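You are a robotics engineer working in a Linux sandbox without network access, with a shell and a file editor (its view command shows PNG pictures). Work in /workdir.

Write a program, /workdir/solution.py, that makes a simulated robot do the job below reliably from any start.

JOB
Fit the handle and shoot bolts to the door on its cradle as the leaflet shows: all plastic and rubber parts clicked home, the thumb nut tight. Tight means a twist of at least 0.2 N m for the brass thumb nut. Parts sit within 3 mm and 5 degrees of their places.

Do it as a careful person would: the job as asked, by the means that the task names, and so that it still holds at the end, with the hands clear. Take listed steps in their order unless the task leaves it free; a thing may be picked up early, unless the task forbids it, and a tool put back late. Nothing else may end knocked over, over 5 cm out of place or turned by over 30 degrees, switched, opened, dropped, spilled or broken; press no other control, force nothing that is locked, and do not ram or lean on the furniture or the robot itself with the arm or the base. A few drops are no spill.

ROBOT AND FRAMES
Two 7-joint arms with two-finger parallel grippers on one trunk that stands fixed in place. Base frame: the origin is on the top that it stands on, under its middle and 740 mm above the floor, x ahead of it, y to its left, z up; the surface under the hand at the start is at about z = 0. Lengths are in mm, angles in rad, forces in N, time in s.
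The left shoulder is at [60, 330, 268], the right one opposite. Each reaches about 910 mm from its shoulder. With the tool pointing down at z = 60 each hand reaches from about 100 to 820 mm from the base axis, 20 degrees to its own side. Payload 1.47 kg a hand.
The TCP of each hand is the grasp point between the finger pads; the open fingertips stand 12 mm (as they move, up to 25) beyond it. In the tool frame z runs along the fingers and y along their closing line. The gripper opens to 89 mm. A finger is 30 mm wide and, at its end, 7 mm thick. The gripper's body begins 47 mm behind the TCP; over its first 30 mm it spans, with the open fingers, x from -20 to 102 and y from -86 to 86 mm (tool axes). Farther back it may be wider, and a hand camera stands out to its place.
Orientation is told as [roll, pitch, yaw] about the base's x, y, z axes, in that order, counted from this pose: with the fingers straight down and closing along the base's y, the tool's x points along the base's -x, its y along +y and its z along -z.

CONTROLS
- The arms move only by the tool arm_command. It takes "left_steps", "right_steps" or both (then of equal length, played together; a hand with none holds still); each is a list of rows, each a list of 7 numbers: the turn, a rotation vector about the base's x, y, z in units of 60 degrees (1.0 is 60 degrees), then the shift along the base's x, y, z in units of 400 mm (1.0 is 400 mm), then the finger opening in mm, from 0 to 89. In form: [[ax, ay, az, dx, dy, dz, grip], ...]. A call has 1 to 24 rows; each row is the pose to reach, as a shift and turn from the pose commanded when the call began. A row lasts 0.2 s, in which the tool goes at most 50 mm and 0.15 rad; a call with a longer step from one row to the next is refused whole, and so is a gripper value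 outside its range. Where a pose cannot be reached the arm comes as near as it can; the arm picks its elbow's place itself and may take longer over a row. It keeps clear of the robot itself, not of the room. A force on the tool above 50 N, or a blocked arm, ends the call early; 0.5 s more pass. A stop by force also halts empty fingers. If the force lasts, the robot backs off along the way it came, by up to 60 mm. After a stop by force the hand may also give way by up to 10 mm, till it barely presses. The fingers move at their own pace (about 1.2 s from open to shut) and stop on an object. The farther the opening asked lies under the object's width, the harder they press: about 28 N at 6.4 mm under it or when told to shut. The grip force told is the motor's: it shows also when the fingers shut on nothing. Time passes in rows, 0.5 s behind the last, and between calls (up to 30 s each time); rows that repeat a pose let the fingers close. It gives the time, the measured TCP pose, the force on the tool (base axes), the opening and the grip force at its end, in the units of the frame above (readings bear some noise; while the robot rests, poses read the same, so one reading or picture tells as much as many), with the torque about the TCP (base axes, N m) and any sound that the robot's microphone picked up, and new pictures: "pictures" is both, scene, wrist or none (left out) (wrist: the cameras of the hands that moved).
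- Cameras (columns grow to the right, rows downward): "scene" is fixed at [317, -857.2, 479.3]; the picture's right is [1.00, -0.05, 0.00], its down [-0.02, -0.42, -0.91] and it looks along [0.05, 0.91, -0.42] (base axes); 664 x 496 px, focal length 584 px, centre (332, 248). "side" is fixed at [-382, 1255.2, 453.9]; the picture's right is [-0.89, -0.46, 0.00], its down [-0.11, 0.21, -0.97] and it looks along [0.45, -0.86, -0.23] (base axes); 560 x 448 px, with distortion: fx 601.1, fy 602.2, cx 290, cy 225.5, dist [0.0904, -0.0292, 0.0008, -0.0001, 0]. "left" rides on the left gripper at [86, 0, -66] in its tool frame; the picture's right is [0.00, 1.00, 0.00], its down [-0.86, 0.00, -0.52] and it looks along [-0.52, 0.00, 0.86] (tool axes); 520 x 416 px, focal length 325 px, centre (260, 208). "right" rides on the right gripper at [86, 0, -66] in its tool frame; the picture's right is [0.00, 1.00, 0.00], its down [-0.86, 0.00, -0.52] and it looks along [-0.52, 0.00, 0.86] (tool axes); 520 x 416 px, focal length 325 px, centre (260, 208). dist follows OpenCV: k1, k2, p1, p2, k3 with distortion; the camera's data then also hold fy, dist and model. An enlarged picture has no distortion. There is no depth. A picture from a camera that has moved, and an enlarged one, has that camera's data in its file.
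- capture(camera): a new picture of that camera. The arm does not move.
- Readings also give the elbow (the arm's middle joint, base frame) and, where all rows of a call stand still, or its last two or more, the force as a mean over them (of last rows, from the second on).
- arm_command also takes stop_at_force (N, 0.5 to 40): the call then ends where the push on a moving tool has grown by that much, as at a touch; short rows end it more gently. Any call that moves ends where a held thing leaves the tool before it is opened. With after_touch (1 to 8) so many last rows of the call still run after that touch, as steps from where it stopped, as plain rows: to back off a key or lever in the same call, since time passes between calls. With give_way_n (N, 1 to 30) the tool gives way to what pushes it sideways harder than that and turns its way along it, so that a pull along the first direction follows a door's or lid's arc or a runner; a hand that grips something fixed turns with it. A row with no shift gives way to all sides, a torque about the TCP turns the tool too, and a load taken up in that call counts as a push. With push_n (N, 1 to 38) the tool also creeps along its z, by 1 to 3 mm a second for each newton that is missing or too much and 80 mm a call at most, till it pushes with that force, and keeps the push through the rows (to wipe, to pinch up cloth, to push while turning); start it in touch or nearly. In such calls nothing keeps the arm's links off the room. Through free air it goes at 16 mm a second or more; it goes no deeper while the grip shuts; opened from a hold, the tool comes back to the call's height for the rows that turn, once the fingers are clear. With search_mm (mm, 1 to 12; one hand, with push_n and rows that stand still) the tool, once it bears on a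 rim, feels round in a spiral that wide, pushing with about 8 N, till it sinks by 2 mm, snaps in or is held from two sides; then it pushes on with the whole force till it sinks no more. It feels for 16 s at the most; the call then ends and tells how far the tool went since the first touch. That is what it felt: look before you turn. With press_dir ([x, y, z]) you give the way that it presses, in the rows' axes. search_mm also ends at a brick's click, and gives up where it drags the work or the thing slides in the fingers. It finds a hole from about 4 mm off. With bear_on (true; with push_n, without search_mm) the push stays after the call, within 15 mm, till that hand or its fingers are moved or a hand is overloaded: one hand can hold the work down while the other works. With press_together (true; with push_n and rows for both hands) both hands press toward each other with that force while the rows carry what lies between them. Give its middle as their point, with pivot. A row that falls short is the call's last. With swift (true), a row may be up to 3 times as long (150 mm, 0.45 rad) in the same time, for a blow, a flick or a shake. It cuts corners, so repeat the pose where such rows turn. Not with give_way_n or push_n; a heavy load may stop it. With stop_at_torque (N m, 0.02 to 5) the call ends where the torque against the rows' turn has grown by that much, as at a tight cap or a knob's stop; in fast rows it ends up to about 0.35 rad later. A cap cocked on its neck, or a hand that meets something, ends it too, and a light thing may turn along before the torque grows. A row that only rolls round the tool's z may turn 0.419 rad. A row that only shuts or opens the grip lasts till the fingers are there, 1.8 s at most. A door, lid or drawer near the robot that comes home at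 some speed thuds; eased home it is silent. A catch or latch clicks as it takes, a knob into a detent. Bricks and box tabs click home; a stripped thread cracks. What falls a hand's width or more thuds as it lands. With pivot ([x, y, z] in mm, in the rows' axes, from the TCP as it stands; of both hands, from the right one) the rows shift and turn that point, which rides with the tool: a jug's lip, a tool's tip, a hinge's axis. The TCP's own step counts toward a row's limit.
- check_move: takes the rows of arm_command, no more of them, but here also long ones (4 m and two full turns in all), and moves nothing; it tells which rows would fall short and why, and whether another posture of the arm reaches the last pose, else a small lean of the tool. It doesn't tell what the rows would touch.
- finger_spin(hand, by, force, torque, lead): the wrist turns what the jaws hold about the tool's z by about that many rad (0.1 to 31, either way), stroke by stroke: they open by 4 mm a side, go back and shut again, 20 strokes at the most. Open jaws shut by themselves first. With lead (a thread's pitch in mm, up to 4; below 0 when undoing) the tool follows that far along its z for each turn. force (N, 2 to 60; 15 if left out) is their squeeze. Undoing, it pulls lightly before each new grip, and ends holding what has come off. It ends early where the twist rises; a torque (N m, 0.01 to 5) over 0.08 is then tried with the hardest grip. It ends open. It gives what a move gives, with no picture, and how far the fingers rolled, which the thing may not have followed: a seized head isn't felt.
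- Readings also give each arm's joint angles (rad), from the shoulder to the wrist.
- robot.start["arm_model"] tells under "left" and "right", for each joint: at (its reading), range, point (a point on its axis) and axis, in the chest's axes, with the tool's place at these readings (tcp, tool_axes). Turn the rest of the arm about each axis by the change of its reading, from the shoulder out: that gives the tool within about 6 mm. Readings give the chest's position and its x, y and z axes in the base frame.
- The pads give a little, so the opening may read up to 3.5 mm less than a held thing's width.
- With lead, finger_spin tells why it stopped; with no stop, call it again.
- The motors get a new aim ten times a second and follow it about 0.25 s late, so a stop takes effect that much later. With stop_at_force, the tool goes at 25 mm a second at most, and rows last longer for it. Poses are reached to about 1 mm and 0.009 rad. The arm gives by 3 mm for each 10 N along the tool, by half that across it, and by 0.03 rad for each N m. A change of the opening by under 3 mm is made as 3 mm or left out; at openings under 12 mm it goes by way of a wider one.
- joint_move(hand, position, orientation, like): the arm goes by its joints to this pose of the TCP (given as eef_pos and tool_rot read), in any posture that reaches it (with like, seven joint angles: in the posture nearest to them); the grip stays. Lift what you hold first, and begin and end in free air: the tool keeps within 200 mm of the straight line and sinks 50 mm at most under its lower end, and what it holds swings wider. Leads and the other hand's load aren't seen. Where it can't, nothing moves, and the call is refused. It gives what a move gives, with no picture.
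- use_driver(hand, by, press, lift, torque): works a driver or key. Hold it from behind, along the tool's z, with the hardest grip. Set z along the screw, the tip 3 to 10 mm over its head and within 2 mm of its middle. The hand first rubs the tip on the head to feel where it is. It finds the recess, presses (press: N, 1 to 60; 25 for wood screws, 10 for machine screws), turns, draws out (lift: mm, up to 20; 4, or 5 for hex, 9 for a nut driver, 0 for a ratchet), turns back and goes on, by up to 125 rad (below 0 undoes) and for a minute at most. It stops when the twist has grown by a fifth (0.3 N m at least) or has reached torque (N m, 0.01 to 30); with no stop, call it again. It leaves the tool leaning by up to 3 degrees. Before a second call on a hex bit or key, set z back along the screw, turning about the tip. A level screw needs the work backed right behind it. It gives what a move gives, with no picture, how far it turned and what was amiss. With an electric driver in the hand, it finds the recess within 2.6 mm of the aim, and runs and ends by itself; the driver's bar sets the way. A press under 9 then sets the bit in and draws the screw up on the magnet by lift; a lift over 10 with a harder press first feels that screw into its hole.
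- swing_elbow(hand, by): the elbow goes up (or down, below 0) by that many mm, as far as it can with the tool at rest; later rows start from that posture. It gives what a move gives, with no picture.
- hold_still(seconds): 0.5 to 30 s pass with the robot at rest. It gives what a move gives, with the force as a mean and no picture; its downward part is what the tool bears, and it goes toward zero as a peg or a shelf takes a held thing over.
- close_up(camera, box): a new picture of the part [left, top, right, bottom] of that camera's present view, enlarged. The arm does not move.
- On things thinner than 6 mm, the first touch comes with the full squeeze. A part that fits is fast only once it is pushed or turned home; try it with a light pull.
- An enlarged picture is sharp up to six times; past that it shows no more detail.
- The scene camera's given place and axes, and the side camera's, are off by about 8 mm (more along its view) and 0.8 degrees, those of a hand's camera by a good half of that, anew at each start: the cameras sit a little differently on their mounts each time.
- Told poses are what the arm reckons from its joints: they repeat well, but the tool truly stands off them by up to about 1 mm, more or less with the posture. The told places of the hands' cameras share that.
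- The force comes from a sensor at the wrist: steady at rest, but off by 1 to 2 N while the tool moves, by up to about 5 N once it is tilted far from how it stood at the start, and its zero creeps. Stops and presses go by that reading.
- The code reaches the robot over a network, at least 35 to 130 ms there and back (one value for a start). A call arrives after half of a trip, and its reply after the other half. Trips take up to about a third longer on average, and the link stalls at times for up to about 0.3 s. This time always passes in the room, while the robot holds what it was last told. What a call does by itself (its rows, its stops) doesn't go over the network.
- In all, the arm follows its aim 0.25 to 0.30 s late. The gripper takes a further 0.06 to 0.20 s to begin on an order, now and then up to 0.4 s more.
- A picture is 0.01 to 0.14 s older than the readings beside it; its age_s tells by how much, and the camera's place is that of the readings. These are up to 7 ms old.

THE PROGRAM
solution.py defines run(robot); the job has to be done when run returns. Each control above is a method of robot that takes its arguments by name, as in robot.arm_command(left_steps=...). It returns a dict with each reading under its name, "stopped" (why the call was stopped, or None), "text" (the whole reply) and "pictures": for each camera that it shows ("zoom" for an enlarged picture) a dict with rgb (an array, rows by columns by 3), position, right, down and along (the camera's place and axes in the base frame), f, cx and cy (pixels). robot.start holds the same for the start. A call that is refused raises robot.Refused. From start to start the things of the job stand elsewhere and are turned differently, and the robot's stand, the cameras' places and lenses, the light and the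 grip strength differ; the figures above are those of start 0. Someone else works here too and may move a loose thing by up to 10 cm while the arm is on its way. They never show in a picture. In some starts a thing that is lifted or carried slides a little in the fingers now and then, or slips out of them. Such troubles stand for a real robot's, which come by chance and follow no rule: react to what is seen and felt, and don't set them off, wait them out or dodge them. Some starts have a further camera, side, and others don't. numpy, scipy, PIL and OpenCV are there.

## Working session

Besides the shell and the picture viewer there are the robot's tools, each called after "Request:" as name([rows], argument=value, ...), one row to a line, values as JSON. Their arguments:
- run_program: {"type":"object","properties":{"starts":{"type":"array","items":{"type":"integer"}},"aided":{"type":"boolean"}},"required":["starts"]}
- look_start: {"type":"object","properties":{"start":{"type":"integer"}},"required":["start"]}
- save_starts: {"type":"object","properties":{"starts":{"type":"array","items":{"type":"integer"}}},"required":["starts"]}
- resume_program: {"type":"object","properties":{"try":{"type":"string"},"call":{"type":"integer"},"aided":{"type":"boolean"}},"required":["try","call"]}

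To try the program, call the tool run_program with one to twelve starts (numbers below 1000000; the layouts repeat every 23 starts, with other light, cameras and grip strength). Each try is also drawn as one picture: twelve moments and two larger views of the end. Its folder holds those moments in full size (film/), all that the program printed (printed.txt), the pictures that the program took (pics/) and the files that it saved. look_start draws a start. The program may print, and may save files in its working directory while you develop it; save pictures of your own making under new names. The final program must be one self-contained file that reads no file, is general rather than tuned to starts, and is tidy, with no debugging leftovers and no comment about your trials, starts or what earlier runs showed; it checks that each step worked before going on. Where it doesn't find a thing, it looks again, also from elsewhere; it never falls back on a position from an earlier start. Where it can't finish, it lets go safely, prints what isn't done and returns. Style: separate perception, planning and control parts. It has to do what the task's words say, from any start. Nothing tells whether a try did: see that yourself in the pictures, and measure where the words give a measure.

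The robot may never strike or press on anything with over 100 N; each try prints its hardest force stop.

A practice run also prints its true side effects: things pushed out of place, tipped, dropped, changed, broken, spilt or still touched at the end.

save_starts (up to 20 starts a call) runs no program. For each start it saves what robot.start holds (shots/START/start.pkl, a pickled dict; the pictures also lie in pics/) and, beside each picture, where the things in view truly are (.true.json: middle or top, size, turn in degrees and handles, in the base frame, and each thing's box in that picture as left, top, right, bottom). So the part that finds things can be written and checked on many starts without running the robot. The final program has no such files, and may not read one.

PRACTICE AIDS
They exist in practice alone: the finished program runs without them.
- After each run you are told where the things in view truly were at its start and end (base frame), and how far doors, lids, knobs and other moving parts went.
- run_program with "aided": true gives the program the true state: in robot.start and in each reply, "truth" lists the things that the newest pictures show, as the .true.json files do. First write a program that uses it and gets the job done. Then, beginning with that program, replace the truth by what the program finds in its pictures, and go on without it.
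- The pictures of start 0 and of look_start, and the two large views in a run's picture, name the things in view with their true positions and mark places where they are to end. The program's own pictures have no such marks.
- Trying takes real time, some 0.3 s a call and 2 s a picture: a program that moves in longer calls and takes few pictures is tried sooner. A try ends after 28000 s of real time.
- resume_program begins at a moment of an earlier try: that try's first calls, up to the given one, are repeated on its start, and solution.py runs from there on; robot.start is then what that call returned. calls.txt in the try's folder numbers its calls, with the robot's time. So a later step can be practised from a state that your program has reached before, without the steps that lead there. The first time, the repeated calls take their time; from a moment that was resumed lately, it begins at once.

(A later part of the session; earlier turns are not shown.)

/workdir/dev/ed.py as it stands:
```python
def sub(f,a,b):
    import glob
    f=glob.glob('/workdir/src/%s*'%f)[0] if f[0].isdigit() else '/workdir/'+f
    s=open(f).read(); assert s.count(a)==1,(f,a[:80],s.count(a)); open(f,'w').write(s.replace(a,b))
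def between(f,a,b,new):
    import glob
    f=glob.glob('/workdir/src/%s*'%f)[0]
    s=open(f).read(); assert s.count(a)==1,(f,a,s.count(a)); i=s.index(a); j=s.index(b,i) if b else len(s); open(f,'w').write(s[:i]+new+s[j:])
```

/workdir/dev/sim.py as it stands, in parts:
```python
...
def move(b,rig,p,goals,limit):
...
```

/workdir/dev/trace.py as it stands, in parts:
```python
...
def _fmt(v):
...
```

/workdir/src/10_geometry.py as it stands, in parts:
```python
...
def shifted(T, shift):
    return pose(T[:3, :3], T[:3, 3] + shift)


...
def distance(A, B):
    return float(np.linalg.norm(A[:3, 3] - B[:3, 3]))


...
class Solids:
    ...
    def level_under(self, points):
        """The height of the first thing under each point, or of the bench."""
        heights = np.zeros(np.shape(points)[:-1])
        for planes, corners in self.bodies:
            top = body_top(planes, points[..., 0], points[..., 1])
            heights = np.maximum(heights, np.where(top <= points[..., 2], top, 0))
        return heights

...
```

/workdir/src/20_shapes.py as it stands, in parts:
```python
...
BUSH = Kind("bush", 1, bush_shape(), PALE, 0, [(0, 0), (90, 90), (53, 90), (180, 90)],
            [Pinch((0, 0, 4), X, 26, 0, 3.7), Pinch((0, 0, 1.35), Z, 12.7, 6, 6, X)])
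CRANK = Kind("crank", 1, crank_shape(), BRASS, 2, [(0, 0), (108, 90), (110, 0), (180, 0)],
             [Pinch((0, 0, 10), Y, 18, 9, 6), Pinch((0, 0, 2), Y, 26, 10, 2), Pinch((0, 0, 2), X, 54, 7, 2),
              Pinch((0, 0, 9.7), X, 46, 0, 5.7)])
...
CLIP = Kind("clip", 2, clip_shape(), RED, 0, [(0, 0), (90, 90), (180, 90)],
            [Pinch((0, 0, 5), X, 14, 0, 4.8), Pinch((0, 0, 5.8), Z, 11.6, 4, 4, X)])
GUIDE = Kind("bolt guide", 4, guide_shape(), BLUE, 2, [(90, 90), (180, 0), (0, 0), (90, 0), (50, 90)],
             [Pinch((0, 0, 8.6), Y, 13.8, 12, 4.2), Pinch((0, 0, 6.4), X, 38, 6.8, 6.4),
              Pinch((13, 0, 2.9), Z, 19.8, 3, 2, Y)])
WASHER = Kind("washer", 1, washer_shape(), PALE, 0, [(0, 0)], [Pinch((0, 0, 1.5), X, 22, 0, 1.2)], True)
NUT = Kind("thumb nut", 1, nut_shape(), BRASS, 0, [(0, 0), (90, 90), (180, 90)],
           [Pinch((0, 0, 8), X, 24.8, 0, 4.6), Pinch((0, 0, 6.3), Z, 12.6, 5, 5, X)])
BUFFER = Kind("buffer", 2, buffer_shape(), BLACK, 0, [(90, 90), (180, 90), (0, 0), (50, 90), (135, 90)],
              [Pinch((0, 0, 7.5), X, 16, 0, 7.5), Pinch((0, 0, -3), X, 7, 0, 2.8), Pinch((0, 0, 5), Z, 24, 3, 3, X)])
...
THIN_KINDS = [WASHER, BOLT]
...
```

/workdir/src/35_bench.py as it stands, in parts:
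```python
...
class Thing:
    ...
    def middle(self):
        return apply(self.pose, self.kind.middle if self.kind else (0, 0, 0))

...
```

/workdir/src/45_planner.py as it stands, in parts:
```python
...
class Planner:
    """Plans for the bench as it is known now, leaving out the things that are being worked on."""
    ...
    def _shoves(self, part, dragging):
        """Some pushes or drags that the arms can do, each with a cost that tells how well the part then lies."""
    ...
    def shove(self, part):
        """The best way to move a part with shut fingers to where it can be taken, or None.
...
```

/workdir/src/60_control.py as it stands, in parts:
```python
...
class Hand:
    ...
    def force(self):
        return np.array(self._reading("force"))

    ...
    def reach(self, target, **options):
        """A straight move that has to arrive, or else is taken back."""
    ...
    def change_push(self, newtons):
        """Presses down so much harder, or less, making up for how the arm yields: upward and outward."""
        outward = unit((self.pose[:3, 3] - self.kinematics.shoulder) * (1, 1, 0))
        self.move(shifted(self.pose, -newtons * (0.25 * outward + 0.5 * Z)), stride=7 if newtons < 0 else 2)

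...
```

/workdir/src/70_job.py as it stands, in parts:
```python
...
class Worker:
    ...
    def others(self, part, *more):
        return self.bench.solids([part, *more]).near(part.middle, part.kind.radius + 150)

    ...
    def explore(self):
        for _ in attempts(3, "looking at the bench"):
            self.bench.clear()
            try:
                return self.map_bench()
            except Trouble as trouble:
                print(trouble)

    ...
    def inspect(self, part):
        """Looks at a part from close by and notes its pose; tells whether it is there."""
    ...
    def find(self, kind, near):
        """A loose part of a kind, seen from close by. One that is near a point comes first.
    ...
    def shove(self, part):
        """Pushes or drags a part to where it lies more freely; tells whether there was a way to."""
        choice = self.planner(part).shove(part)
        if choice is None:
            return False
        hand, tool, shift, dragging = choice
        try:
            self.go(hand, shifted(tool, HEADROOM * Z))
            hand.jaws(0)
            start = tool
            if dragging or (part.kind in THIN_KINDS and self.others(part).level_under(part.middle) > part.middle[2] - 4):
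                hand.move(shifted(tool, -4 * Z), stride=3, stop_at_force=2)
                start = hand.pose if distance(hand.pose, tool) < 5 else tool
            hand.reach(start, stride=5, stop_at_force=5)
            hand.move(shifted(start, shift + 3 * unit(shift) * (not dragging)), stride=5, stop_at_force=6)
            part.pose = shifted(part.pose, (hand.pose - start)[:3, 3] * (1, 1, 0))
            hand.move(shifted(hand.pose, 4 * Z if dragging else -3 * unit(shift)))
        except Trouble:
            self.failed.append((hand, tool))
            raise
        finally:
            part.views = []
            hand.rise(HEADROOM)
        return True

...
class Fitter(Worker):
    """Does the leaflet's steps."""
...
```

```bash
cd /workdir && cat src/45_planner.py
```

```text
class Relief:
    """The height of the things over a stretch of the bench, with the things swollen by three margins."""

    def __init__(self, solids, low, high, cell, margins):
        self.low, self.cell = np.array(low, float), cell
        heights = np.zeros(np.ceil((high - self.low) / cell).astype(int), np.float32)
        for planes, corners in solids.bodies:
            first = np.maximum((corners.min(axis=0)[:2] - margins[0] - self.low) // cell, 0).astype(int)
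            last = np.minimum((corners.max(axis=0)[:2] + margins[0] - self.low) // cell + 2, heights.shape).astype(int)
            if np.all(last > first):
                x, y = np.mgrid[first[0]:last[0], first[1]:last[1]] * cell + self.low[:, None, None]
                patch = heights[first[0]:last[0], first[1]:last[1]]
                np.maximum(patch, body_top(planes, x, y, margins[0]), out=patch)
        sizes = [2 * round((margin - margins[0]) / cell) + 1 for margin in margins]
        self.heights = np.dstack([cv2.dilate(heights, cv2.getStructuringElement(cv2.MORPH_ELLIPSE, (size, size)))
                                  for size in sizes])

    def room(self, points):
        """For each row of points, how far the lowest stays above the things, at each margin."""
        points = points.astype(np.float32)
        rows, columns = ((points[..., k] - np.float32(self.low[k])) / np.float32(self.cell) for k in (0, 1))
        heights = cv2.remap(self.heights, columns, rows, cv2.INTER_NEAREST)
        return np.stack([(points[..., 2] - heights[..., k]).min(axis=1) for k in range(3)], axis=1)

    def room_at(self, tools, probes):
        """The same for probe points that ride with each of some tool poses."""
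        probes = np.c_[probes, np.ones(len(probes))].T.astype(np.float32)
        batches = np.array_split(np.asarray(tools, np.float32)[:, :3], len(tools) // 300 + 1)
        return np.vstack([self.room((batch.reshape(-1, 4) @ probes).reshape(len(batch), 3, -1).swapaxes(1, 2))
                          for batch in batches])


@functools.lru_cache(None)
def probes_of(gap, sweep):
    """Probe points on the fingers, and on the rest of the hand."""
    boxes = finger_boxes(gap, sweep)
    return box_probes(boxes[:8], 3.4), box_probes(boxes[8:] + HAND_BOXES, 15.0)


Holds = namedtuple("Holds", "poses widths costs leaders")
Holds.__doc__ = "Tool poses in a part's frame; leaders names for each a hold that is turned the same way."
Berth = namedtuple("Berth", "pose release care anchor perch", defaults=[0.0])
Berth.__doc__ = """A place for a part: how far above it the fingers may let go, the cost of a leaning tool,
the thing with the hole or pin that takes the part, if any, and how high the part rests till it is made fast."""
Options = namedtuple("Options", "keys tools parts joints costs")
Options.__doc__ = "The holds that work at a berth; a key numbers the hand and the hold."
Grip = namedtuple("Grip", "hand tool part width opening room berth")
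Grip.__doc__ = "Poses of the tool and of the part, the part's width, the opening and the room under the fingers."


HEADROOM = 55.0  # how far above its work a hand comes and goes
TILTS = np.radians([a + b for a in range(0, 360, 90) for b in (0, 10, 18, 25, 35, 45, 55, 65, 72, 80)])


@functools.lru_cache(None)
def holds_of(kind):
    """All the ways in which the pads can cover enough of a pinch of this kind of part."""
    body = np.vstack([kind.shape.points, kind.shape.solids.corners])
    offsets = np.array([(across, 0, depth) for across in range(-12, 13, 2) for depth in range(-4, 9)])
    poses, widths, costs, leaders = [], [], [], []
    for pinch in kind.pinches:
        side, tip, endwise = np.cross(pinch.up, pinch.axis), fingertip(pinch.width), pinch.axis is Z
        face = np.array([a * pinch.half_length * side + b * pinch.half_height * pinch.up
                         for a in np.linspace(-1, 1, 9) for b in np.linspace(-1, 1, 13)])
        tilts = [0.0] if endwise and not kind.folds else TILTS
        for tilt, flip in itertools.product(tilts, (1, -1) if kind.folds == 1 or endwise else (1,)):
            z = -np.cos(tilt) * pinch.up - np.sin(tilt) * side
            R = np.c_[np.cross(flip * pinch.axis, z), flip * pinch.axis, z]
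            pads, rest = (points @ R - offsets[:, None] for points in (face, body - pinch.middle))
            # the pads end a little short of the fingertips
            cover = (np.abs(pads[..., 0]) < 14.5) * np.clip(-pads[..., 2] / 2.5 - 0.3, 0, 1)
            share = cover.mean(axis=1) * (cover.max(axis=1) > 0.85)
            in_way = (np.abs(rest[..., 1]) > pinch.width / 2 + 0.3) & (np.abs(rest[..., 0]) < 17) & (rest[..., 2] < 1)
            enough = share > (0.7 if endwise else 0.2)
            if kind in THIN_KINDS and tilt % PI == 0:  # upright fingers can go on down to the ground
                enough |= (offsets[:, 2] >= 0) & (np.abs(offsets[:, 0]) <= 8)
            good = np.flatnonzero(enough & ~(in_way | (rest[..., 2] < -55)).any(axis=1))
            if len(good):
                leaders += [len(poses) + len(good) // 2] * len(good)
            for k in good:
                poses.append(pose(R, pinch.middle + R @ (offsets[k] - tip * Z)))
                hidden = max(-inverse(poses[-1])[0, 3] - 25, 0)  # the seat should lie on the camera's side
                widths.append(pinch.width)
                costs.append(4 * (1 - share[k]) ** 2 + 0.04 * abs(offsets[k, 0]) + 0.04 * abs(offsets[k, 2] - 4)
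                             + 0.3 * hidden + pinch.cost)
    return Holds(*map(np.array, (poses, widths, costs, leaders)))


def tool_down(position, yaw, pitch=0.0):
    return pose(turn(yaw * Z) @ turn(pitch * Y) @ TOOL_DOWN, position)


class Planner:
    """Plans for the bench as it is known now, leaving out the things that are being worked on."""

    REGRIP = 4.0  # the cost of setting a part down on its way

    def __init__(self, bench, hands, without=(), failed=()):
        self.bench, self.hands, self.failed = bench, hands, failed
        self.solids = bench.solids(without)
        self.coarse = Relief(self.solids + TRUNK_PLATE, (-200, -1300), (950, 1300), 4.0, (6, 12, 22))
        self._fine = {}

    def fine(self, point):
        key = tuple(np.round(point[:2] / 20))
        if key not in self._fine:
            self._fine[key] = Relief(self.solids, 20 * np.array(key) - 90, 20 * np.array(key) + 90, 0.5, (0.7, 2, 4.5))
        return self._fine[key]

    def postures(self, hand, tools):
        """Joint angles for tool poses, with a cost that is infinite where the arm can't go or rise from."""
        joints, room = hand.kinematics.solve(tools)
        spare, rows = hand.kinematics.spare(joints), room > 0
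        if rows.any():
            raised, room_above = hand.kinematics.solve(at(z=HEADROOM) @ tools[rows])
            room[rows] = np.minimum(room[rows], room_above + 0.02)
            spare[rows] = np.minimum(spare[rows], hand.kinematics.spare(raised))
        clear = self.coarse.room(hand.kinematics.forearm(joints))[:, 0] > 0
        cost = 8 * np.maximum(0.3 - room, 0) + np.maximum(70 - spare, 0) ** 2 / 1000 + 0.5 * hand.parked
        for failed_hand, tool in self.failed:
            alike = (np.linalg.norm(tools[:, :3, 3] - tool[:3, 3], axis=1) < 70) & (failed_hand is hand)
            cost += 5.0 * (alike & ((tools[:, :3, :3] * tool[:3, :3]).sum(axis=(1, 2)) > 2.75))
        return joints, np.where((room > 0.04) & clear & (spare > 0), cost, np.inf)

    def crowding(self, tools, width, sweep):
        """The cost of how near the hand comes to other things at each pose; infinite where it would touch."""
        fingers, body = probes_of(width, sweep)
        room = self.fine(np.median(tools[:, :3, 3], axis=0)).room_at(tools, fingers)
        costs = 1.2 * np.maximum(1.5 - room[:, 0], 0) + (room[:, 1:] < 0.3) @ (2.0, 0.7)
        costs[room[:, 0] < 0.3] = np.inf
        free = np.isfinite(costs)
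        if free.any():
            room = self.coarse.room_at(tools[free], body)
            costs[free] += np.where(room[:, 0] > 3, (room[:, 1:] < (6, 12)) @ (1.5, 0.4), np.inf)
        return costs

    def options(self, kind, holds, berth, placing):
        """The holds that work for picking a part from a berth, or for placing it there."""
        parts = np.array([berth.pose @ face @ twin for face in kind.faces for twin in kind.twins])
        parts[:, 2, 3] += placing * berth.release
        leaders, group = np.unique(holds.leaders, return_inverse=True)
        led = parts[:, None] @ holds.poses[leaders]
        lean, slope = np.arccos(np.clip(-led[..., 2, 2], -1, 1)), np.abs(led[..., 2, 1])
        usable = (lean < 1.16) & (slope < (0.15 if placing else 0.6))
        joints, reach = np.zeros((2, *usable.shape, 7)), np.full((2, *usable.shape), np.inf)
        for side, hand in enumerate(self.hands if usable.any() else ()):
            joints[side][usable], reach[side][usable] = self.postures(hand, led[usable])
        reach += (berth.care if placing else 1.5) * lean ** 2 + 6 * slope + 0.5 * np.maximum(-led[..., 2, 0], 0)
        reach += 0.3 * berth.release * (placing and berth.anchor is None)
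        variant, hold = np.nonzero(np.isfinite(reach).any(axis=0)[:, group])
        tools, costs = parts[variant] @ holds.poses[hold], np.zeros(len(hold))
        for width in np.unique(holds.widths[hold]):
            rows = holds.widths[hold] == width
            costs[rows] = self.crowding(tools[rows], width, 5 if placing else 7)
        costs = costs + reach[:, variant, group[hold]]
        side, row = np.nonzero(np.isfinite(costs))
        return Options(side * len(holds.poses) + hold[row], tools[row], parts[variant[row]],
                       joints[side, variant[row], group[hold[row]]], costs[side, row])

    def _grip(self, holds, options, row, berth, sweeps):
        side, hold = divmod(options.keys[row], len(holds.poses))
        tool, width = options.tools[row], holds.widths[hold]
        rooms = [self.fine(tool[:3, 3]).room_at([tool], probes_of(width, sweep)[0])[0] for sweep in sweeps]
        sweep = max([s for s, room in zip(sweeps, rooms) if room[1] > 0.3], default=sweeps[0])
        return Grip(self.hands[side], tool, options.parts[row], width, width + sweep, rooms[0][0], berth)

    def route(self, part, goals, stops=()):
        """The first pick and placement on the cheapest way of a part to one of the goals, by way of any stops.

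        Gives its cost too, which is infinite where there is no way.
        """
        kind, holds, here = part.kind, holds_of(part.kind), Berth(part.pose, 0, 0, None)
        styles = np.tile(holds.costs, 2)

        def cheapest(options):
            costs = np.full(len(styles), np.inf)
            np.minimum.at(costs, options.keys, options.costs)
            return costs

        pick = self.options(kind, holds, here, False)
        if not len(pick.keys):
            return np.inf, None, None
        berths = [*goals, *stops]
        places = [self.options(kind, holds, berth, True) for berth in berths]
        arrivals = np.array([cheapest(place) for place in places])
        departures = [cheapest(self.options(kind, holds, stop, False)) + styles + self.REGRIP for stop in stops]
        onward = np.r_[np.zeros(len(goals)), np.full(len(stops), np.inf)]
        for _ in range(3):
            remainder = (arrivals + onward[:, None]).min(axis=0)
            onward[len(goals):] = [(departure + remainder).min() for departure in departures]
        totals = arrivals + onward[:, None] + cheapest(pick) + styles
        best = (np.inf, None, None, None)
        for index, key in zip(*np.unravel_index(np.argsort(totals, axis=None)[:200], totals.shape)):
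            if totals[index, key] >= best[0]:
                break
            place, hand = places[index], self.hands[key // len(holds.poses)]
            first, second = np.flatnonzero(pick.keys == key), np.flatnonzero(place.keys == key)
            travel = (np.abs(pick.joints[first] - hand.joints).max(axis=1)[:, None]
                      + np.abs(pick.joints[first, None] - place.joints[second]).max(axis=2))
            costs = pick.costs[first, None] + place.costs[second] + 0.15 * travel + onward[index] + styles[key]
            a, b = np.unravel_index(costs.argmin(), costs.shape)
            best = min(best, (costs[a, b], index, first[a], second[b]), key=lambda choice: choice[0])
        cost, index, first, second = best
        if index is None:
            return np.inf, None, None
        return (cost, self._grip(holds, pick, first, here, (7, 11, 16)),
                self._grip(holds, places[index], second, berths[index], (5, 9)))

    def journey(self, part, seats=()):
        """The route to the first of some seats, with as few stops tried as will do; without seats, to a free spot.

        At a stop the part stands on the board, or lies in its usual way, as it does now, or on its side.
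        """
        if not seats:
            route = self.route(part, self.spots(part))
            return route if route[0] < 12 else self.route(part, self.spots(part) + self.spots(part, part.pose))
        goals, stops = seats[:1], seats[1:] + self.stands(part.kind)
        route = self.route(part, goals, stops)
        for limit, rest in zip((17, 28, 45), (None, part.pose, *part.kind.rests[1:2])):
            if route[0] > limit:
                stops = stops + self.spots(part, rest)
                route = self.route(part, goals, stops)
        return route

    def placement(self, hand, kind, held, width, berths):
        """The best way to place a part as the hand now holds it, or None."""
        holds = Holds(np.array([inverse(held)]), np.array([width]), np.zeros(1), np.zeros(1, int))
        choices = []
        for berth in berths:
            options = self.options(kind, holds, berth, True)
            costs = options.costs + 0.3 * np.abs(options.joints - hand.joints).max(axis=1, initial=0)
            choices += [(costs[row], options, row, berth) for row in np.flatnonzero(options.keys == hand.side)]
        if not choices:
            return None
        return self._grip(holds, *min(choices, key=lambda choice: choice[0])[1:], (5, 9))

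    def stands(self, kind):
        """The free places on the kit board where a part can stand upright."""
        places = {GUIDE: GUIDE_STANDS, BUFFER: BUFFER_STANDS}.get(kind, []) if self.bench.board else []
        poses = [self.bench.board.pose @ at(x, y, BOARD_TOP) for x, y in places]
        free = [T for T in poses if self.coarse.room_at([T], kind.shape.points * (1, 1, 0))[0, 1] > -1]
        return [Berth(T, 4.0, 2.0, self.bench.board) for T in free]

    def spots(self, part, rest=None, releases=(1.0, 6.0)):
        """Berths on free stretches of the bench, near a part and where both arms reach.

        The part lies there in its usual way, or tilted as in a given pose.
        """
        kind, near = part.kind, part.middle
        rest = kind.rests[0] if rest is None else kind.grounded(rest[:3, :3])
        heights = self.coarse.heights[..., 0]
        rows, columns = np.mgrid[:heights.shape[0]:3, :heights.shape[1]:3].reshape(2, -1)
        points = np.c_[self.coarse.low + self.coarse.cell * np.c_[rows, columns], heights[rows, columns]]
        offsets = points[:, 1] - self.bench.cradle.pose[1, 3]
        inside = (points[:, 0] > 110) & (points[:, 0] < 620) & (offsets > -510) & (offsets < 400)
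        free = np.full(len(points), -kind.radius)
        for level in (0, BOARD_TOP):
            bare = (np.abs(heights - level) < 0.5).astype(np.uint8)
            free += cv2.distanceTransform(bare, cv2.DIST_L2, 5)[rows, columns] * self.coarse.cell
        points, free = points[inside & (free > 12)], free[inside & (free > 12)]
        if not len(points):
            return []
        reaches = np.array([np.linalg.norm((points - hand.kinematics.shoulder)[:, :2], axis=1) for hand in self.hands])
        strain = np.maximum(np.abs(reaches - 430) - 130, 0) / 25
        costs = np.maximum(70 - free, 0) / 8 + 2 * (points[:, 2] > 0) + np.linalg.norm(points - near, axis=1) / 300
        chosen = {int(np.argmin(costs + share)) for share in (strain.min(axis=0), strain.max(axis=0))}
        return [Berth(shifted(T, points[k]), release, 1.5, None)
                for k in chosen for release in releases for T in kind.spun(rest, PI / 3)]

    def placement_aside(self, hand, part, held, width):
        """The same on a free stretch of the bench: lying in its usual way if it can, else as it is held."""
        for rest in (None, tool_down((0, 0, 0), 0) @ held, hand.pose @ held):
            grip = self.placement(hand, part.kind, held, width, self.spots(part, rest, (1, 5, 10, 18)))
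            if grip:
                return grip
        return None

    @staticmethod
    def _pushers(part, frame, dragging):
        """Poses of shut fingers just behind, or on top of, a part that is to go along a frame's x, and their costs."""
        corners = apply(inverse(frame) @ part.pose, part.shape.solids.corners)
        (rear, _, low), high = corners.min(axis=0), corners[:, 2].max()
        top = corners[corners[:, 2] > high - 0.8]
        tools, costs = [], []
        for yaw, pitch, roll in itertools.product(range(4), (0, 0.35, -0.35, 0.7, -0.7), np.arange(-3, 4) * 0.22):
            R = turn(roll * X) @ turn(pitch * Y) @ turn(yaw * PI / 2 * Z) @ TOOL_DOWN
            fingers = probes_of(0.0, 0.0)[0] @ R.T
            lowest, places = fingers[:, 2].min(), []
            if dragging:
                tip = fingers[fingers[:, 2] < lowest + 0.8].mean(axis=0)
                for aside in 0.35 * np.ptp(top, axis=0) * np.array([0 * X, X, -X, Y, -Y]):
                    place = top.mean(axis=0) + aside - tip
                    places.append((np.r_[place[:2], high + 1.2 - lowest], 0.2 * np.linalg.norm(aside)))
            else:
                for z, aside in itertools.product((low + 2, (low + high) / 2 - 1), (0, -4, 4)):
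                    tips = fingers[fingers[:, 2] - lowest < max(high - z, 1)]
                    places.append(((rear - 3 - tips[:, 0].max(), aside - tips[:, 1].mean(), z - lowest),
                                   0.2 * abs(aside) + (yaw % 2 == 0) + 0.2 * (z - low)))
            tools += [frame @ pose(R, place) for place, _ in places]
            costs += [3 * pitch ** 2 + 4 * roll ** 2 + cost for _, cost in places]
        return np.array(tools), np.array(costs)

    def _pushes(self, part, dragging):
        """The free pushes of a part: each with its shift, the fingers' first poses and their costs."""
        middle, corners = part.middle, apply(part.pose, part.shape.solids.corners)
        span, floor = part.kind.radius + 190, corners[:, 2].min()
        around, crowded = (Relief(solids, middle[:2] - span, middle[:2] + span, 1.0, (0.7, 2, 4.5))
                           for solids in (self.solids, self.solids + part.solids))
        core, near = middle + (0.7, 0.7, 0) * (corners - middle), self.solids.near(middle, span)
        core[:, 2] = floor + 2.5
        fingers, body = probes_of(0.0, 0.0)
        for heading in np.arange(24) * PI / 12:
            frame = at(*middle[:2], 0, heading)
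            tools, costs = self._pushers(part, frame, dragging)
            for length in range(0, 131, 10):
                shift = length * frame[:3, 0]
                room = (around if length else crowded).room_at(pose(position=shift) @ tools, fingers)
                tools, costs = tools[room[:, 0] > 0.3], (costs + 0.3 * (room[:, 1] < 0.3))[room[:, 0] > 0.3]
                if len(tools):
                    clear = self.coarse.room_at(pose(position=shift) @ tools, body)[:, 0] > 3
                    best = np.argsort(costs[clear])[:240]
                    tools, costs = tools[clear][best], costs[clear][best]
                blocked = near.clearance(core + shift).min() < 0 or near.level_under(core + shift).max() < floor - 2.5
                if not len(tools) or (length and blocked):
                    break
                if length in (20, 40, 60, 90, 130):
                    yield shift, tools[:120], costs[:120]

    def _shoves(self, part, dragging):
        """Some pushes or drags that the arms can do, each with a cost that tells how well the part then lies."""
        corners, pushes, choices = apply(part.pose, part.shape.solids.corners), [], []
        for shift, tools, costs in self._pushes(part, dragging):
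            gap = min(self.solids.clearance(corners + shift + 3 * Z).min(), 45)
            cost = 0.05 * np.linalg.norm(shift) - 0.1 * gap + 0.1 * max(110 - (part.middle + shift)[0], 0)
            pushes.append((shift, tools, costs + cost))
        for shift, tools, costs in sorted(pushes, key=lambda push: push[2].min()):
            totals = np.array([costs + sum(self.postures(hand, pose(position=end) @ tools)[1] for end in (0, shift))
                               for hand in self.hands])
            side, row = np.unravel_index(totals.argmin(), totals.shape)
            if np.isfinite(totals[side, row]):
                there = Berth(shifted(part.pose, shift), 0, 0, None)
                picks = self.options(part.kind, holds_of(part.kind), there, False)
                cost = totals[side, row] + picks.costs.min(initial=20) - np.log1p(len(picks.keys)) + 4 * dragging
                choices.append((cost, self.hands[side], tools[row], shift, dragging))
            if len(choices) >= 12 and min(choice[0] for choice in choices) < 3 + 4 * dragging or len(choices) >= 40:
                break
        return choices

    def shove(self, part):
        """The best way to move a part with shut fingers to where it can be taken, or None.

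        Gives the hand, its first pose, its shift, and whether it drags the part by its top rather than pushing it.
        """
        choices = self._shoves(part, False)
        if min((choice[0] for choice in choices), default=np.inf) > 6:
            choices += self._shoves(part, True)
        return min(choices, key=lambda choice: choice[0])[1:] if choices else None

    def touch(self, point, gap, sweep, leans):
        """The best hand and pose for bringing the fingertips, at a gap, down on a point; or None."""
        tools, costs = [], []
        for yaw, lean in itertools.product(np.arange(24) * PI / 12, leans):
            for across in [12 * np.sign(lean)] if lean else (0, -4, 4) if len(leans) > 1 else (0,):
                tools.append(tool_down(point, yaw, lean) @ at(across, 0, -fingertip(gap)))
                costs.append(30 * lean ** 2 + 0.1 * abs(across))
        tools = np.array(tools)
        return self._best(self.hands, tools, costs + self.crowding(tools, gap, sweep))

    def _best(self, hands, tools, costs):
        choices = []
        for hand in hands:
            joints, reach = self.postures(hand, tools)
            totals = costs + reach + 0.3 * np.abs(joints - hand.joints).max(axis=1)
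            choices.append((totals.min(), hand, tools[totals.argmin()]))
        cost, hand, tool = min(choices, key=lambda choice: choice[0])
        return (hand, tool) if np.isfinite(cost) else None

    def viewpoint(self, hands, point, reach, pitch, radius=0.0, unlike=(), heading=None):
        """The best hand and pose for seeing a point from so far off, from another side than some views."""
        targets = point + radius * np.array([X, -X, Y, -Y, 0 * Z]) + 3 * Z
        others = (self.solids + TRUNK_PLATE).near(point, reach)
        tools, costs = [], []
        for yaw, lean, scale in itertools.product(np.arange(24) * PI / 12, (0.55, 0.25, -0.05, -0.35), (1, 1.3)):
            camera = tool_down((0, 0, 0), yaw, lean) @ hands[0].mount
            eye = point - scale * reach * camera[:3, 2]
            tools.append(tool_down(eye - camera[:3, 3], yaw, lean))
            alike = sum(max(0.6 - angle(eye - point, view.eye - point), 0) for view in unlike)
            hidden = others.hide(targets, eye).mean() if radius else 0
            astray = 0 if heading is None else abs(wrap(yaw - heading))
            costs.append(3 * abs(lean - pitch) + 5 * (scale - 1) + 12 * alike + 6 * hidden + 1.2 * astray)
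        tools = np.array(tools)
        room = self.coarse.room_at(tools, self._outline(89.0))[:, 2]
        return self._best(hands, tools, np.where(room > 25, costs, np.inf))

    def parking(self, hand):
        """A pose out of the other arm's way."""
        place = (170, 2.5 * hand.kinematics.shoulder[1], 330)
        tools = np.array([tool_down(place, yaw) for yaw in np.arange(24) * PI / 12])
        return self._best([hand], tools, 0.0)[1]

    @staticmethod
    def _outline(gap):
        return box_probes(finger_boxes(gap) + HAND_BOXES, 25.0)

    def way(self, hand, target, load=None):
        """A free way to a pose: straight moves out, joint angles across, and straight moves in."""
        probes = np.vstack([self._outline(hand.gap)] + ([] if load is None else [load]))
        tight = hand.kinematics.spare([hand.joints, hand.kinematics.solve(target)[0][0]]).min(initial=0) - 3

        def gates(T):
            """Poses to swing from or to: their cost, the corner on the way, the pose, its joints and the room."""
            outward = (T[:3, 3] - hand.kinematics.shoulder) * (1, 1, 0)
            easier = unit(outward) * np.clip(400 - np.linalg.norm(outward), -180, 120)
            legs = [[shifted(T, lift * Z + share * step) for share in np.linspace(0, 1, 8)]
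                    for lift in (0, 30, 65, 110, 170, 250) for step in (0 * X, 110 * X, easier)]
            legs += [[shifted(T, share * (easier + lift * Z)) for share in np.linspace(0, 1, 8)] for lift in (70, 150)]
            joints, reach = hand.kinematics.solve([leg[k] for leg in legs for k in (0, -1)])
            reach[hand.kinematics.spare(joints) < tight] = -1
            rooms = [self.coarse.room_at(leg, probes)[:, 0].min() + 10 if distance(leg[0], leg[-1]) else np.inf
                     for leg in legs]
            return [(distance(T, leg[0]) + 1.5 * distance(leg[0], leg[-1]), leg[0], leg[-1], q, room)
                    for leg, q, r, room in zip(legs, joints[1::2], np.minimum(reach[::2], reach[1::2]), rooms)
                    if r > 0 or distance(T, leg[-1]) < 1]

        choices = []
        outs = [gate if gate[0] else (*gate[:3], hand.joints, gate[4]) for gate in gates(hand.pose)]
        for out, into in sorted(itertools.product(outs, gates(target)), key=lambda pair: pair[0][0] + pair[1][0]):
            joints = np.linspace(out[3], into[3], int(np.abs(into[3] - out[3]).max() / 0.06) + 2)
            swing = self.coarse.room_at(hand.kinematics.chain(joints)[0], probes)[:, 1:].mean(axis=1).min()
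            least = min(out[4], into[4], swing, self.coarse.room(hand.kinematics.forearm(joints))[:, 0].min() + 18,
                        hand.kinematics.spare(joints).min() - tight + 15)
            choices.append((least, (out[1:3], joints, (into[2], into[1], target))))
            if least >= 18:
                break
        least, way = max(choices, key=lambda choice: choice[0])
        return way if least > 10 else None

    def door_grips(self, door, seat):
        """Tool poses in the door's frame for carrying it by opposite places of its wall, one for each hand."""
        places = [((x, 179.15), 0.0, abs(x) / 30) for x in (0, -25, 25)]
        places += [((x, y), PI / 2, 1.0) for x in (-64.15, 64.15) for y in (140, 120)]
        choices = []
        for (x, y), yaw, cost in places:
            grips = {}
            for hand, side in zip(self.hands, (1, -1)):
                turns = list(itertools.product((0, PI), np.radians(range(-30, 31, 10))))
                holds = np.array([tool_down((side * x, side * y, 5 + 14 * abs(np.sin(lean))), yaw + flip, lean)
                                  @ at(z=-fingertip(2)) for flip, lean in turns])
                costs = 6 * np.square(turns)[:, 1] + sum(self.crowding(T @ holds, 2.0, 16) for T in (door, seat))
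                (first, a), (second, b), (_, c) = (self.postures(hand, T @ holds)
                                                   for T in (door, seat, shifted(door, 110 * Z)))
                costs += a + b + c + np.where(np.abs(first - second).max(axis=1) < 2.5, 0, np.inf)
                grips[hand], cost = holds[costs.argmin()], cost + costs.min()
            choices.append((cost, grips))
        cost, grips = min(choices, key=lambda choice: choice[0])
        return grips if np.isfinite(cost) else None
```

```bash
cd /workdir && cat > dev/e40.py <<'EOF'
from ed import *
sub('70','''            if dragging or (part.kind in THIN_KINDS and self.others(part).level_under(part.middle) > part.middle[2] - 4):
                hand.move(shifted(tool, -4 * Z), stride=3, stop_at_force=2)
                start = hand.pose if distance(hand.pose, tool) < 5 else tool
            hand.reach(start, stride=5, stop_at_force=5)
''','''            flat = part.kind in THIN_KINDS and self.others(part).level_under(part.middle) > part.middle[2] - 4
            if dragging or flat:
                hand.move(shifted(tool, -4 * Z), stride=3, stop_at_force=2)
                start = hand.pose if distance(hand.pose, tool) < 5 else tool
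            hand.reach(start, stride=5, stop_at_force=5)
            if dragging:
                hand.change_push(4 - max(hand.force[2], 0))
                start = hand.pose
''')
EOF
cd dev && PYTHONPATH=. python e40.py && cd .. && cat dev/build.py dev/trace.py | head -150
```

```text
"""build.py [--final] [extra files...]: concatenates src/*.py (+ dev extras) into solution.py"""
import glob,sys
args=[a for a in sys.argv[1:] if not a.startswith('--')]
text=''.join(open(f).read() for f in sorted(glob.glob('/workdir/src/*.py'))).rstrip()+'\n'
if '--final' not in sys.argv:
    for a in args+['dev/record.py']: text+='\n\n'+open('/workdir/'+a).read()
compile(text,'solution.py','exec')
open('/workdir/solution.py','w').write(text); print(len(text.splitlines()),'lines')
VERBOSE=True
def _fmt(v):
    if isinstance(v,Fit): return 'Fit(%s s%.2f n%d)'%(_fmt(v.pose),v.score,v.seen)
    if isinstance(v,Grip): return 'Grip(%s %s w%.0f/%.0f room%.1f hold%s -> %s)'%(v.hand.name[0],_fmt(v.tool),v.width,v.opening,v.room,apply(inverse(v.part)@v.tool,fingertip(v.width)*Z).round(1).tolist(),_fmt(v.part))
    if isinstance(v,np.ndarray) and v.shape==(4,4): return '[%.1f %.1f %.1f y%.1f t%.1f]'%(*v[:3,3],np.degrees(yaw_of(v)),np.degrees(angle(v[:3,2],Z)))
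    if isinstance(v,np.ndarray): return str(v.round(1).tolist())
    if isinstance(v,Thing): return '%s@%s'%(v.kind.name if v.kind else 'thing',_fmt(v.pose))
    if isinstance(v,(Kind,Hand)): return v.name
    if isinstance(v,float): return '%.2f'%v
    if isinstance(v,Berth): return 'B'+_fmt(v.pose)
    if isinstance(v,(tuple,list)): return '('+' '.join(_fmt(x) for x in v[:4])+')'
    if isinstance(v,(View,Solids,Shape,Planner,dict)): return '.'
    return str(v)
_depth=[0]; _pics=[0]
def _draw(view,shape,T,others,tag):
    im=np.clip(view.rgb,0,255).astype(np.uint8).copy()
    P,t=edges_in_sight(shape,T,view,others)
    for u in view.project(P): cv2.circle(im,tuple(int(v) for v in u*16),10,(0,255,0),-1,cv2.LINE_AA,4)
    _pics[0]+=1; name='f%03d_%s'%(_pics[0],tag); cv2.imwrite(name+'.jpg',im[...,::-1]); return name
def _wrapf(name,getargs):
    f=globals()[name]
    def g(*a,**k):
        _depth[0]+=1
        try: r=f(*a,**k)
        finally: _depth[0]-=1
        if _depth[0]==0 or name=='fit' and _depth[0]==100:
            shape,T,views,others=getargs(*a,**k); tag=''
            if isinstance(r,Fit):
                tag=' '.join(_draw(v,shape,r.pose,others,name) for v in views[:2])
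                kinds=[q for q in KINDS if q.shape is shape]
                if kinds: tag+=' share '+_fmt([outline_share(kinds[0],r.pose,v,others) for v in views[:2]])+' misfit %.1f'%kinds[0].misfit(r.pose,T)
            print('  >',name,_fmt(T),'=',_fmt(r),tag)
        return r
    globals()[name]=g
_wrapf('fit',lambda shape,T,views,slack,reaches=None,others=None,frame=None:(shape,T,views,others))
_wrapf('best_fit',lambda shape,poses,views,slack,reaches,others=None:(shape,poses[0] if poses else np.eye(4),views,others))
_wrapf('pose_from_one',lambda kind,hint,view,others:(kind.shape,hint,[view],others))
_wrapf('pose_from_two',lambda kind,hints,views,others:(kind.shape,hints[0],views,others))
_wrapf('pose_in_hand',lambda kind,T,tool,view:(kind.shape,T,[view],None))
_wrapf('find_door',lambda view,c,a,b:(DOOR,at(*c),[view],None))
def _wrapm(cls,name,quiet=False,after=None):
    f=getattr(cls,name)
    def g(self,*a,**k):
        t=_tm.process_time()
        if not quiet: print('==',name,*map(_fmt,a))
        _depth[0]+=quiet
        try: r=f(self,*a,**k)
        finally: _depth[0]-=quiet
        if r is not None and not quiet or name in('journey','placement','touch','shove'): print('  <',name,_fmt(r),'%.1fs'%(_tm.process_time()-t))
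        if after: after(self,_tm.process_time()-t)
        return r
    setattr(cls,name,g)
def _show(b,t): print('  scan %.1fs:'%t,'; '.join('%s%s %.2f %s t%.0f'%('' if p in b.loose() else '?',p.kind.name,p.score,p.middle.round().astype(int).tolist(),np.degrees(angle(p.pose[:3,2],Z))) for p in b.things if p.kind and p.loose))
_wrapm(Bench,'scan',True,_show)
for _n in('journey','placement','touch','shove'): _wrapm(Planner,_n,True)
for _n in('calibrate','inspect','pick','place','recover','make_room','shove','lower'): _wrapm(Worker,_n)
for _n in('fit_parts','seat_under','press','tighten','try_twist','carry_door','clear_cradle'): _wrapm(Fitter,_n)
_mc=mount_correction
def mount_correction(s):
    r=_mc(s); print('  mount',np.degrees(turn_vector(r[0][:3,:3])),r[0][:3,3],_fmt(r[1]),'spread %.2f'%r[2]); return r
_sas=seat_as_seen
def seat_as_seen(seat,*a):
    _depth[0]+=1
    try: r=_sas(seat,*a)
    finally: _depth[0]-=1
    fit(a[0].shape,shifted(a[0].pose,(r-seat)[:3,3]),a[1],(0.002,0.002,0.02,.3,.3,0.3),(1,.4),a[2]); print('  seat shift',(r-seat)[:3,3]); return r
```

```bash
cd /workdir && cat > dev/exp_drag.py <<'EOF'
def run(robot):
    f=Fitter(robot); f.explore()
    def only_drag(self,part):
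        c=[x for x in self._shoves(part,True) if np.linalg.norm(x[3])>35] 
        r=min(c,key=lambda x:x[0])[1:] if c else None
        print('DRAG',_fmt(r)); return r
    Planner.shove=only_drag
    for kind in (WASHER,NUT,CLIP,GUIDE,BUSH,BUFFER,CRANK):
        try:
            p=f.find(kind,np.array([300,0,0.]))
            m=p.middle.copy()
            ok=f.shove(p); e=p.middle.copy()
            there=f.inspect(p)
            print('RESULT',kind.name,ok,'from',m.round(1),'expected',e.round(1),'seen',there,p.middle.round(1))
        except (Trouble,Stuck) as t: print('RESULT',kind.name,t)
EOF
python dev/build.py dev/trace.py dev/exp_drag.py
```

```text
2742 lines
```

Request:
run_program(starts=[0,4])

```text
start 0: the program ran to its end; ended at 227 s after 115 calls; force stops 0; side effects: none; picture: runs/035_start0/film.png
truly, at the start (base frame, mm): door handle middle [325.0, 511.0, 43.0], turned 21.0 degrees; loft door panel middle [448.0, 110.0, 13.0], turned -90.0 degrees; bolt crank middle [226.0, 416.0, 8.0], turned -103.0 degrees; shoot bolt middle [394.0, 435.0, 19.0], turned 0.0 degrees; shoot bolt middle [394.0, 389.0, 19.0], turned 0.0 degrees; spindle washer middle [394.0, -122.0, 23.0], turned -90.0 degrees; spindle bush middle [458.0, -162.0, 7.0], turned 166.0 degrees; push-on clip middle [297.0, -106.0, 20.0], turned 164.0 degrees; door buffer middle [116.0, 16.0, 8.0], turned 140.0 degrees; push-on clip middle [294.0, -357.0, 6.0], turned -27.0 degrees; door buffer middle [616.0, -235.0, 8.0], turned 57.0 degrees; bolt guide middle [224.0, -319.0, 7.0], turned -156.0 degrees; bolt guide middle [81.0, -98.0, 7.0], turned -98.0 degrees; bolt guide middle [424.0, -320.0, 7.0], turned -133.0 degrees; bolt guide middle [382.0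, -269.0, 7.0], turned -118.0 degrees; brass thumb nut middle [457.0, -234.0, 7.0], turned 94.0 degrees
truly, at the end (base frame, mm): door handle middle [325.0, 511.0, 43.0], turned 21.0 degrees; loft door panel middle [448.0, 110.0, 13.0], turned -90.0 degrees; bolt crank middle [213.0, 452.0, 8.0], turned -106.0 degrees; shoot bolt middle [394.0, 435.0, 19.0], turned 0.0 degrees; shoot bolt middle [394.0, 389.0, 19.0], turned 0.0 degrees; spindle washer middle [394.0, -122.0, 23.0], turned -90.0 degrees; spindle bush middle [463.0, -156.0, 7.0], turned 166.0 degrees; push-on clip middle [297.0, -106.0, 20.0], turned 164.0 degrees; door buffer middle [116.0, 16.0, 8.0], turned 140.0 degrees; push-on clip middle [294.0, -357.0, 6.0], turned -27.0 degrees; door buffer middle [616.0, -235.0, 8.0], turned 57.0 degrees; bolt guide middle [189.0, -338.0, 7.0], turned -156.0 degrees; bolt guide middle [81.0, -98.0, 7.0], turned -98.0 degrees; bolt guide middle [424.0, -320.0, 7.0], turned -133.0 degrees; bolt guide middle [382.0, -269.0, 7.0], turned -118.0 degrees; brass thumb nut middle [495.0, -224.0, 7.0], turned 94.0 degrees

END calls 115 sim 227.1 real 209 cpu 58

start 4: the program ran to its end; ended at 244 s after 130 calls; force stops 0; side effects: none; picture: runs/035_start4/film.png
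truly, at the start (base frame, mm): door handle middle [465.0, -91.0, 43.0], turned -101.0 degrees; loft door panel middle [446.0, -357.0, 13.0], turned -88.0 degrees; bolt crank middle [132.0, -224.0, 8.0], turned -165.0 degrees; shoot bolt middle [310.0, -28.0, 19.0], turned 6.0 degrees; shoot bolt middle [315.0, -73.0, 19.0], turned 6.0 degrees; spindle washer middle [410.0, -636.0, 23.0], turned -90.0 degrees; spindle bush middle [525.0, -764.0, 7.0], turned -118.0 degrees; push-on clip middle [162.0, -697.0, 6.0], turned 87.0 degrees; door buffer middle [100.0, -764.0, 8.0], turned 108.0 degrees; push-on clip middle [484.0, -601.0, 6.0], turned -141.0 degrees; door buffer middle [357.0, -589.0, 8.0], turned -173.0 degrees; bolt guide middle [334.0, -826.0, 7.0], turned -52.0 degrees; bolt guide middle [414.0, -596.0, 7.0], turned 65.0 degrees; bolt guide middle [79.0, -598.0, 7.0], turned -136.0 degrees; bolt guide middle [20.0, -491.0, 7.0], turned -101.0 degrees; brass thumb nut middle [291.0, -521.0, 19.0], turned 145.0 degrees
truly, at the end (base frame, mm): door handle middle [465.0, -91.0, 43.0], turned -101.0 degrees; loft door panel middle [446.0, -357.0, 13.0], turned -88.0 degrees; bolt crank middle [133.0, -185.0, 8.0], turned -165.0 degrees; shoot bolt middle [310.0, -28.0, 19.0], turned 6.0 degrees; shoot bolt middle [315.0, -73.0, 19.0], turned 6.0 degrees; spindle washer middle [410.0, -636.0, 23.0], turned -90.0 degrees; spindle bush middle [525.0, -764.0, 7.0], turned -118.0 degrees; push-on clip middle [162.0, -697.0, 6.0], turned 87.0 degrees; door buffer middle [100.0, -764.0, 8.0], turned 108.0 degrees; push-on clip middle [484.0, -603.0, 6.0], turned -141.0 degrees; door buffer middle [357.0, -587.0, 8.0], turned 97.0 degrees; bolt guide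 middle [334.0, -826.0, 7.0], turned -52.0 degrees; bolt guide middle [414.0, -596.0, 7.0], turned 65.0 degrees; bolt guide middle [79.0, -598.0, 7.0], turned -136.0 degrees; bolt guide middle [21.0, -491.0, 7.0], turned -101.0 degrees; brass thumb nut middle [315.0, -496.0, 19.0], turned 145.0 degrees

END calls 130 sim 243.7 real 221 cpu 61
```

```bash
cd /workdir && for s in 0 4; do grep -h "RESULT\|DRAG" runs/035_start$s/out.txt; done; cat dev/v.py
```

```text
DRAG None
RESULT washer False from [ 393.9 -121.9   22.2] expected [ 393.9 -121.9   22.2] seen True [ 394.  -122.2   22.2]
DRAG (left [458.3 -242.2 41.0 y105.0 t167.4] [38.6, 10.4, 0.0] True)
RESULT thumb nut True from [ 456.5 -235.5    6.3] expected [ 494.5 -224.6    6.3] seen True [ 494.6 -225.9    6.3]
DRAG None
RESULT clip False from [ 293.7 -357.3    5.8] expected [ 293.7 -357.3    5.8] seen True [ 294.  -357.3    5.8]
DRAG (right [220.4 -326.8 43.5 y38.8 t148.2] [-34.6, -20.0, 0.0] True)
RESULT bolt guide True from [ 223.2 -319.1    7. ] expected [ 188.9 -339.1    7. ] seen True [ 188.8 -337.5    6.9]
DRAG (right [457.8 -161.9 38.9 y45.0 t180.0] [28.3, 28.3, 0.0] True)
RESULT bush True from [ 457.8 -161.9    6.4] expected [ 463.5 -155.6    6.4] seen True [ 463.  -156.     6.4]
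DRAG None
RESULT buffer False from [ 615.7 -236.     7.8] expected [ 615.7 -236.     7.8] seen True [ 615.7 -235.     7.8]
DRAG (left [227.5 411.7 46.5 y109.6 t156.5] [-10.4, 38.6, 0.0] True)
RESULT crank True from [226.4 416.    8.3] expected [214.7 454.7   8.3] seen True [213.7 451.7   8.3]
DRAG None
RESULT washer False from [ 410.6 -635.6   22.2] expected [ 410.6 -635.6   22.2] seen True [ 410.4 -635.3   22.1]
DRAG (right [285.5 -515.7 53.0 y-45.0 t167.4] [28.3, 28.3, 0.0] True)
RESULT thumb nut True from [ 290.4 -520.6   18.3] expected [ 319.5 -491.2   18.3] seen True [ 315.2 -496.1   18.3]
DRAG (right [483.5 -600.4 37.8 y105.0 t180.0] [10.4, -38.6, 0.0] True)
RESULT clip True from [ 483.5 -600.4    5.8] expected [ 483.6 -601.6    5.8] seen True [ 484.4 -601.9    5.8]
DRAG (right [17.7 -496.2 40.8 y-15.0 t154.8] [86.9, -23.3, 0.0] True)
RESULT bolt guide True from [  19.1 -490.6    7. ] expected [  19.1 -491.4    7. ] seen True [  20.  -490.4    7. ]
DRAG None
RESULT bush False from [ 525.6 -762.9    6.4] expected [ 525.6 -762.9    6.4] seen True [ 525.6 -762.6    6.4]
DRAG (right [362.1 -587.7 41.8 y-45.0 t180.0] [28.3, 28.3, 0.0] True)
RESULT buffer True from [ 357.1 -588.3    7.8] expected [ 358.  -585.6    7.8] seen True [ 356.4 -587.     7.8]
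DRAG (right [125.1 -220.6 45.9 y-0.0 t156.5] [0.0, 40.0, 0.0] True)
RESULT crank True from [ 132.  -223.     8.3] expected [ 131.9 -182.9    8.3] seen True [ 132.1 -184.3    8.3]
"""v.py RUN START [from_t] [to_t] [level]: compact log. level 0: events only, 1: + fits, 2: all"""
import sys,re,glob
run,start=int(sys.argv[1]),sys.argv[2]
t0=float(sys.argv[3]) if len(sys.argv)>3 else 0; t1=float(sys.argv[4]) if len(sys.argv)>4 else 1e9
lv=int(sys.argv[5]) if len(sys.argv)>5 else 0
t=0
for l in open(glob.glob('/workdir/runs/%03d_start%s/out.txt'%(run,start))[0]):
    l=l.rstrip()
    m=re.match(r'#\d+ t([\d.]+)',l)
    if m: t=float(m.group(1))
    if not t0<=t<=t1: continue
    l=re.sub(r",? ?'stops so far': '[^']*'",'',l).replace(' {}','')
    l=re.sub(r",? ?'hardest press of[^']*': '[^']*'",'',l).replace(' {}','').replace("'stop_at_force'",'saf').replace("'press_dir': [0, 0, -1], ",'').replace('it sank and bears again, or is held from two sides','sank').replace('bolt guide','guide'); l=re.sub(r'<bound method.*','',l); l=re.sub(r'(f\d+)_\w+',r'\1',l)
    if l.startswith('#'):
        odd='REFUSED' in l or 'heard' in l or re.search(r'g[\d.]+/\d+ +[a-zA-Z]{2}',l) and not re.search(r'STOP \d+ \(\w+ hand\): F *$',l)
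        if lv>=2 or odd or lv==1 and ('STOP' in l or 'push_n' in l): print(l[:260])
    elif l.startswith('  >') or l.startswith('  seat'):
        if lv>=1: print(re.sub(r'^(  > \w+) \[.*?\] =',r'\1',l)[:200])
    elif l.startswith('  scan'):
        if lv>=1: print(l[:900].replace('bolt guide','guide').replace('shoot bolt','bolt').replace(', ',','))
    elif l.startswith('  < route') or l.startswith('  < journey') or l.startswith('  < placement'):
        print(re.sub(r' -> \[.*?\]','',l,count=1)[:230])
    elif l.startswith('==') or l.startswith('  <'):
        if re.match(r'== (pick|place|lower|seat_under)',l) or re.match(r'  < \w+ True',l) or l.startswith('  < seat_under') : continue
        if lv>=1 or l.startswith('  <') and 'touch' not in l or re.match('== (recover|make_room)',l): print('%.0f'%t,l[:120])
    elif l.strip(): print('%.0f'%t,l[:250])
```

```bash
cd /workdir && for s in 0 4; do echo start $s; awk '/^DRAG \(/{p=1} /^RESULT/{p=0; print} p' runs/035_start$s/out.txt | grep -v "^  >" | grep -i "DRAG\|RESULT\|arm_command" | cut -c1-230 | sed "s/'stops so far.*//" ; done | head -110
```

```text
start 0
RESULT washer False from [ 393.9 -121.9   22.2] expected [ 393.9 -121.9   22.2] seen True [ 394.  -122.2   22.2]
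DRAG (left [458.3 -242.2 41.0 y105.0 t167.4] [38.6, 10.4, 0.0] True)
RESULT thumb nut True from [ 456.5 -235.5    6.3] expected [ 494.5 -224.6    6.3] seen True [ 494.6 -225.9    6.3]
RESULT clip False from [ 293.7 -357.3    5.8] expected [ 293.7 -357.3    5.8] seen True [ 294.  -357.3    5.8]
DRAG (right [220.4 -326.8 43.5 y38.8 t148.2] [-34.6, -20.0, 0.0] True)
RESULT bolt guide True from [ 223.2 -319.1    7. ] expected [ 188.9 -339.1    7. ] seen True [ 188.8 -337.5    6.9]
DRAG (right [457.8 -161.9 38.9 y45.0 t180.0] [28.3, 28.3, 0.0] True)
RESULT bush True from [ 457.8 -161.9    6.4] expected [ 463.5 -155.6    6.4] seen True [ 463.  -156.     6.4]
RESULT buffer False from [ 615.7 -236.     7.8] expected [ 615.7 -236.     7.8] seen True [ 615.7 -235.     7.8]
DRAG (left [227.5 411.7 46.5 y109.6 t156.5] [-10.4, 38.6, 0.0] True)
RESULT crank True from [226.4 416.    8.3] expected [214.7 454.7   8.3] seen True [213.7 451.7   8.3]
start 4
RESULT washer False from [ 410.6 -635.6   22.2] expected [ 410.6 -635.6   22.2] seen True [ 410.4 -635.3   22.1]
DRAG (right [285.5 -515.7 53.0 y-45.0 t167.4] [28.3, 28.3, 0.0] True)
RESULT thumb nut True from [ 290.4 -520.6   18.3] expected [ 319.5 -491.2   18.3] seen True [ 315.2 -496.1   18.3]
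DRAG (right [483.5 -600.4 37.8 y105.0 t180.0] [10.4, -38.6, 0.0] True)
RESULT clip True from [ 483.5 -600.4    5.8] expected [ 483.6 -601.6    5.8] seen True [ 484.4 -601.9    5.8]
DRAG (right [17.7 -496.2 40.8 y-15.0 t154.8] [86.9, -23.3, 0.0] True)
RESULT bolt guide True from [  19.1 -490.6    7. ] expected [  19.1 -491.4    7. ] seen True [  20.  -490.4    7. ]
RESULT bush False from [ 525.6 -762.9    6.4] expected [ 525.6 -762.9    6.4] seen True [ 525.6 -762.6    6.4]
DRAG (right [362.1 -587.7 41.8 y-45.0 t180.0] [28.3, 28.3, 0.0] True)
RESULT buffer True from [ 357.1 -588.3    7.8] expected [ 358.  -585.6    7.8] seen True [ 356.4 -587.     7.8]
DRAG (right [125.1 -220.6 45.9 y-0.0 t156.5] [0.0, 40.0, 0.0] True)
RESULT crank True from [ 132.  -223.     8.3] expected [ 131.9 -182.9    8.3] seen True [ 132.1 -184.3    8.3]
```

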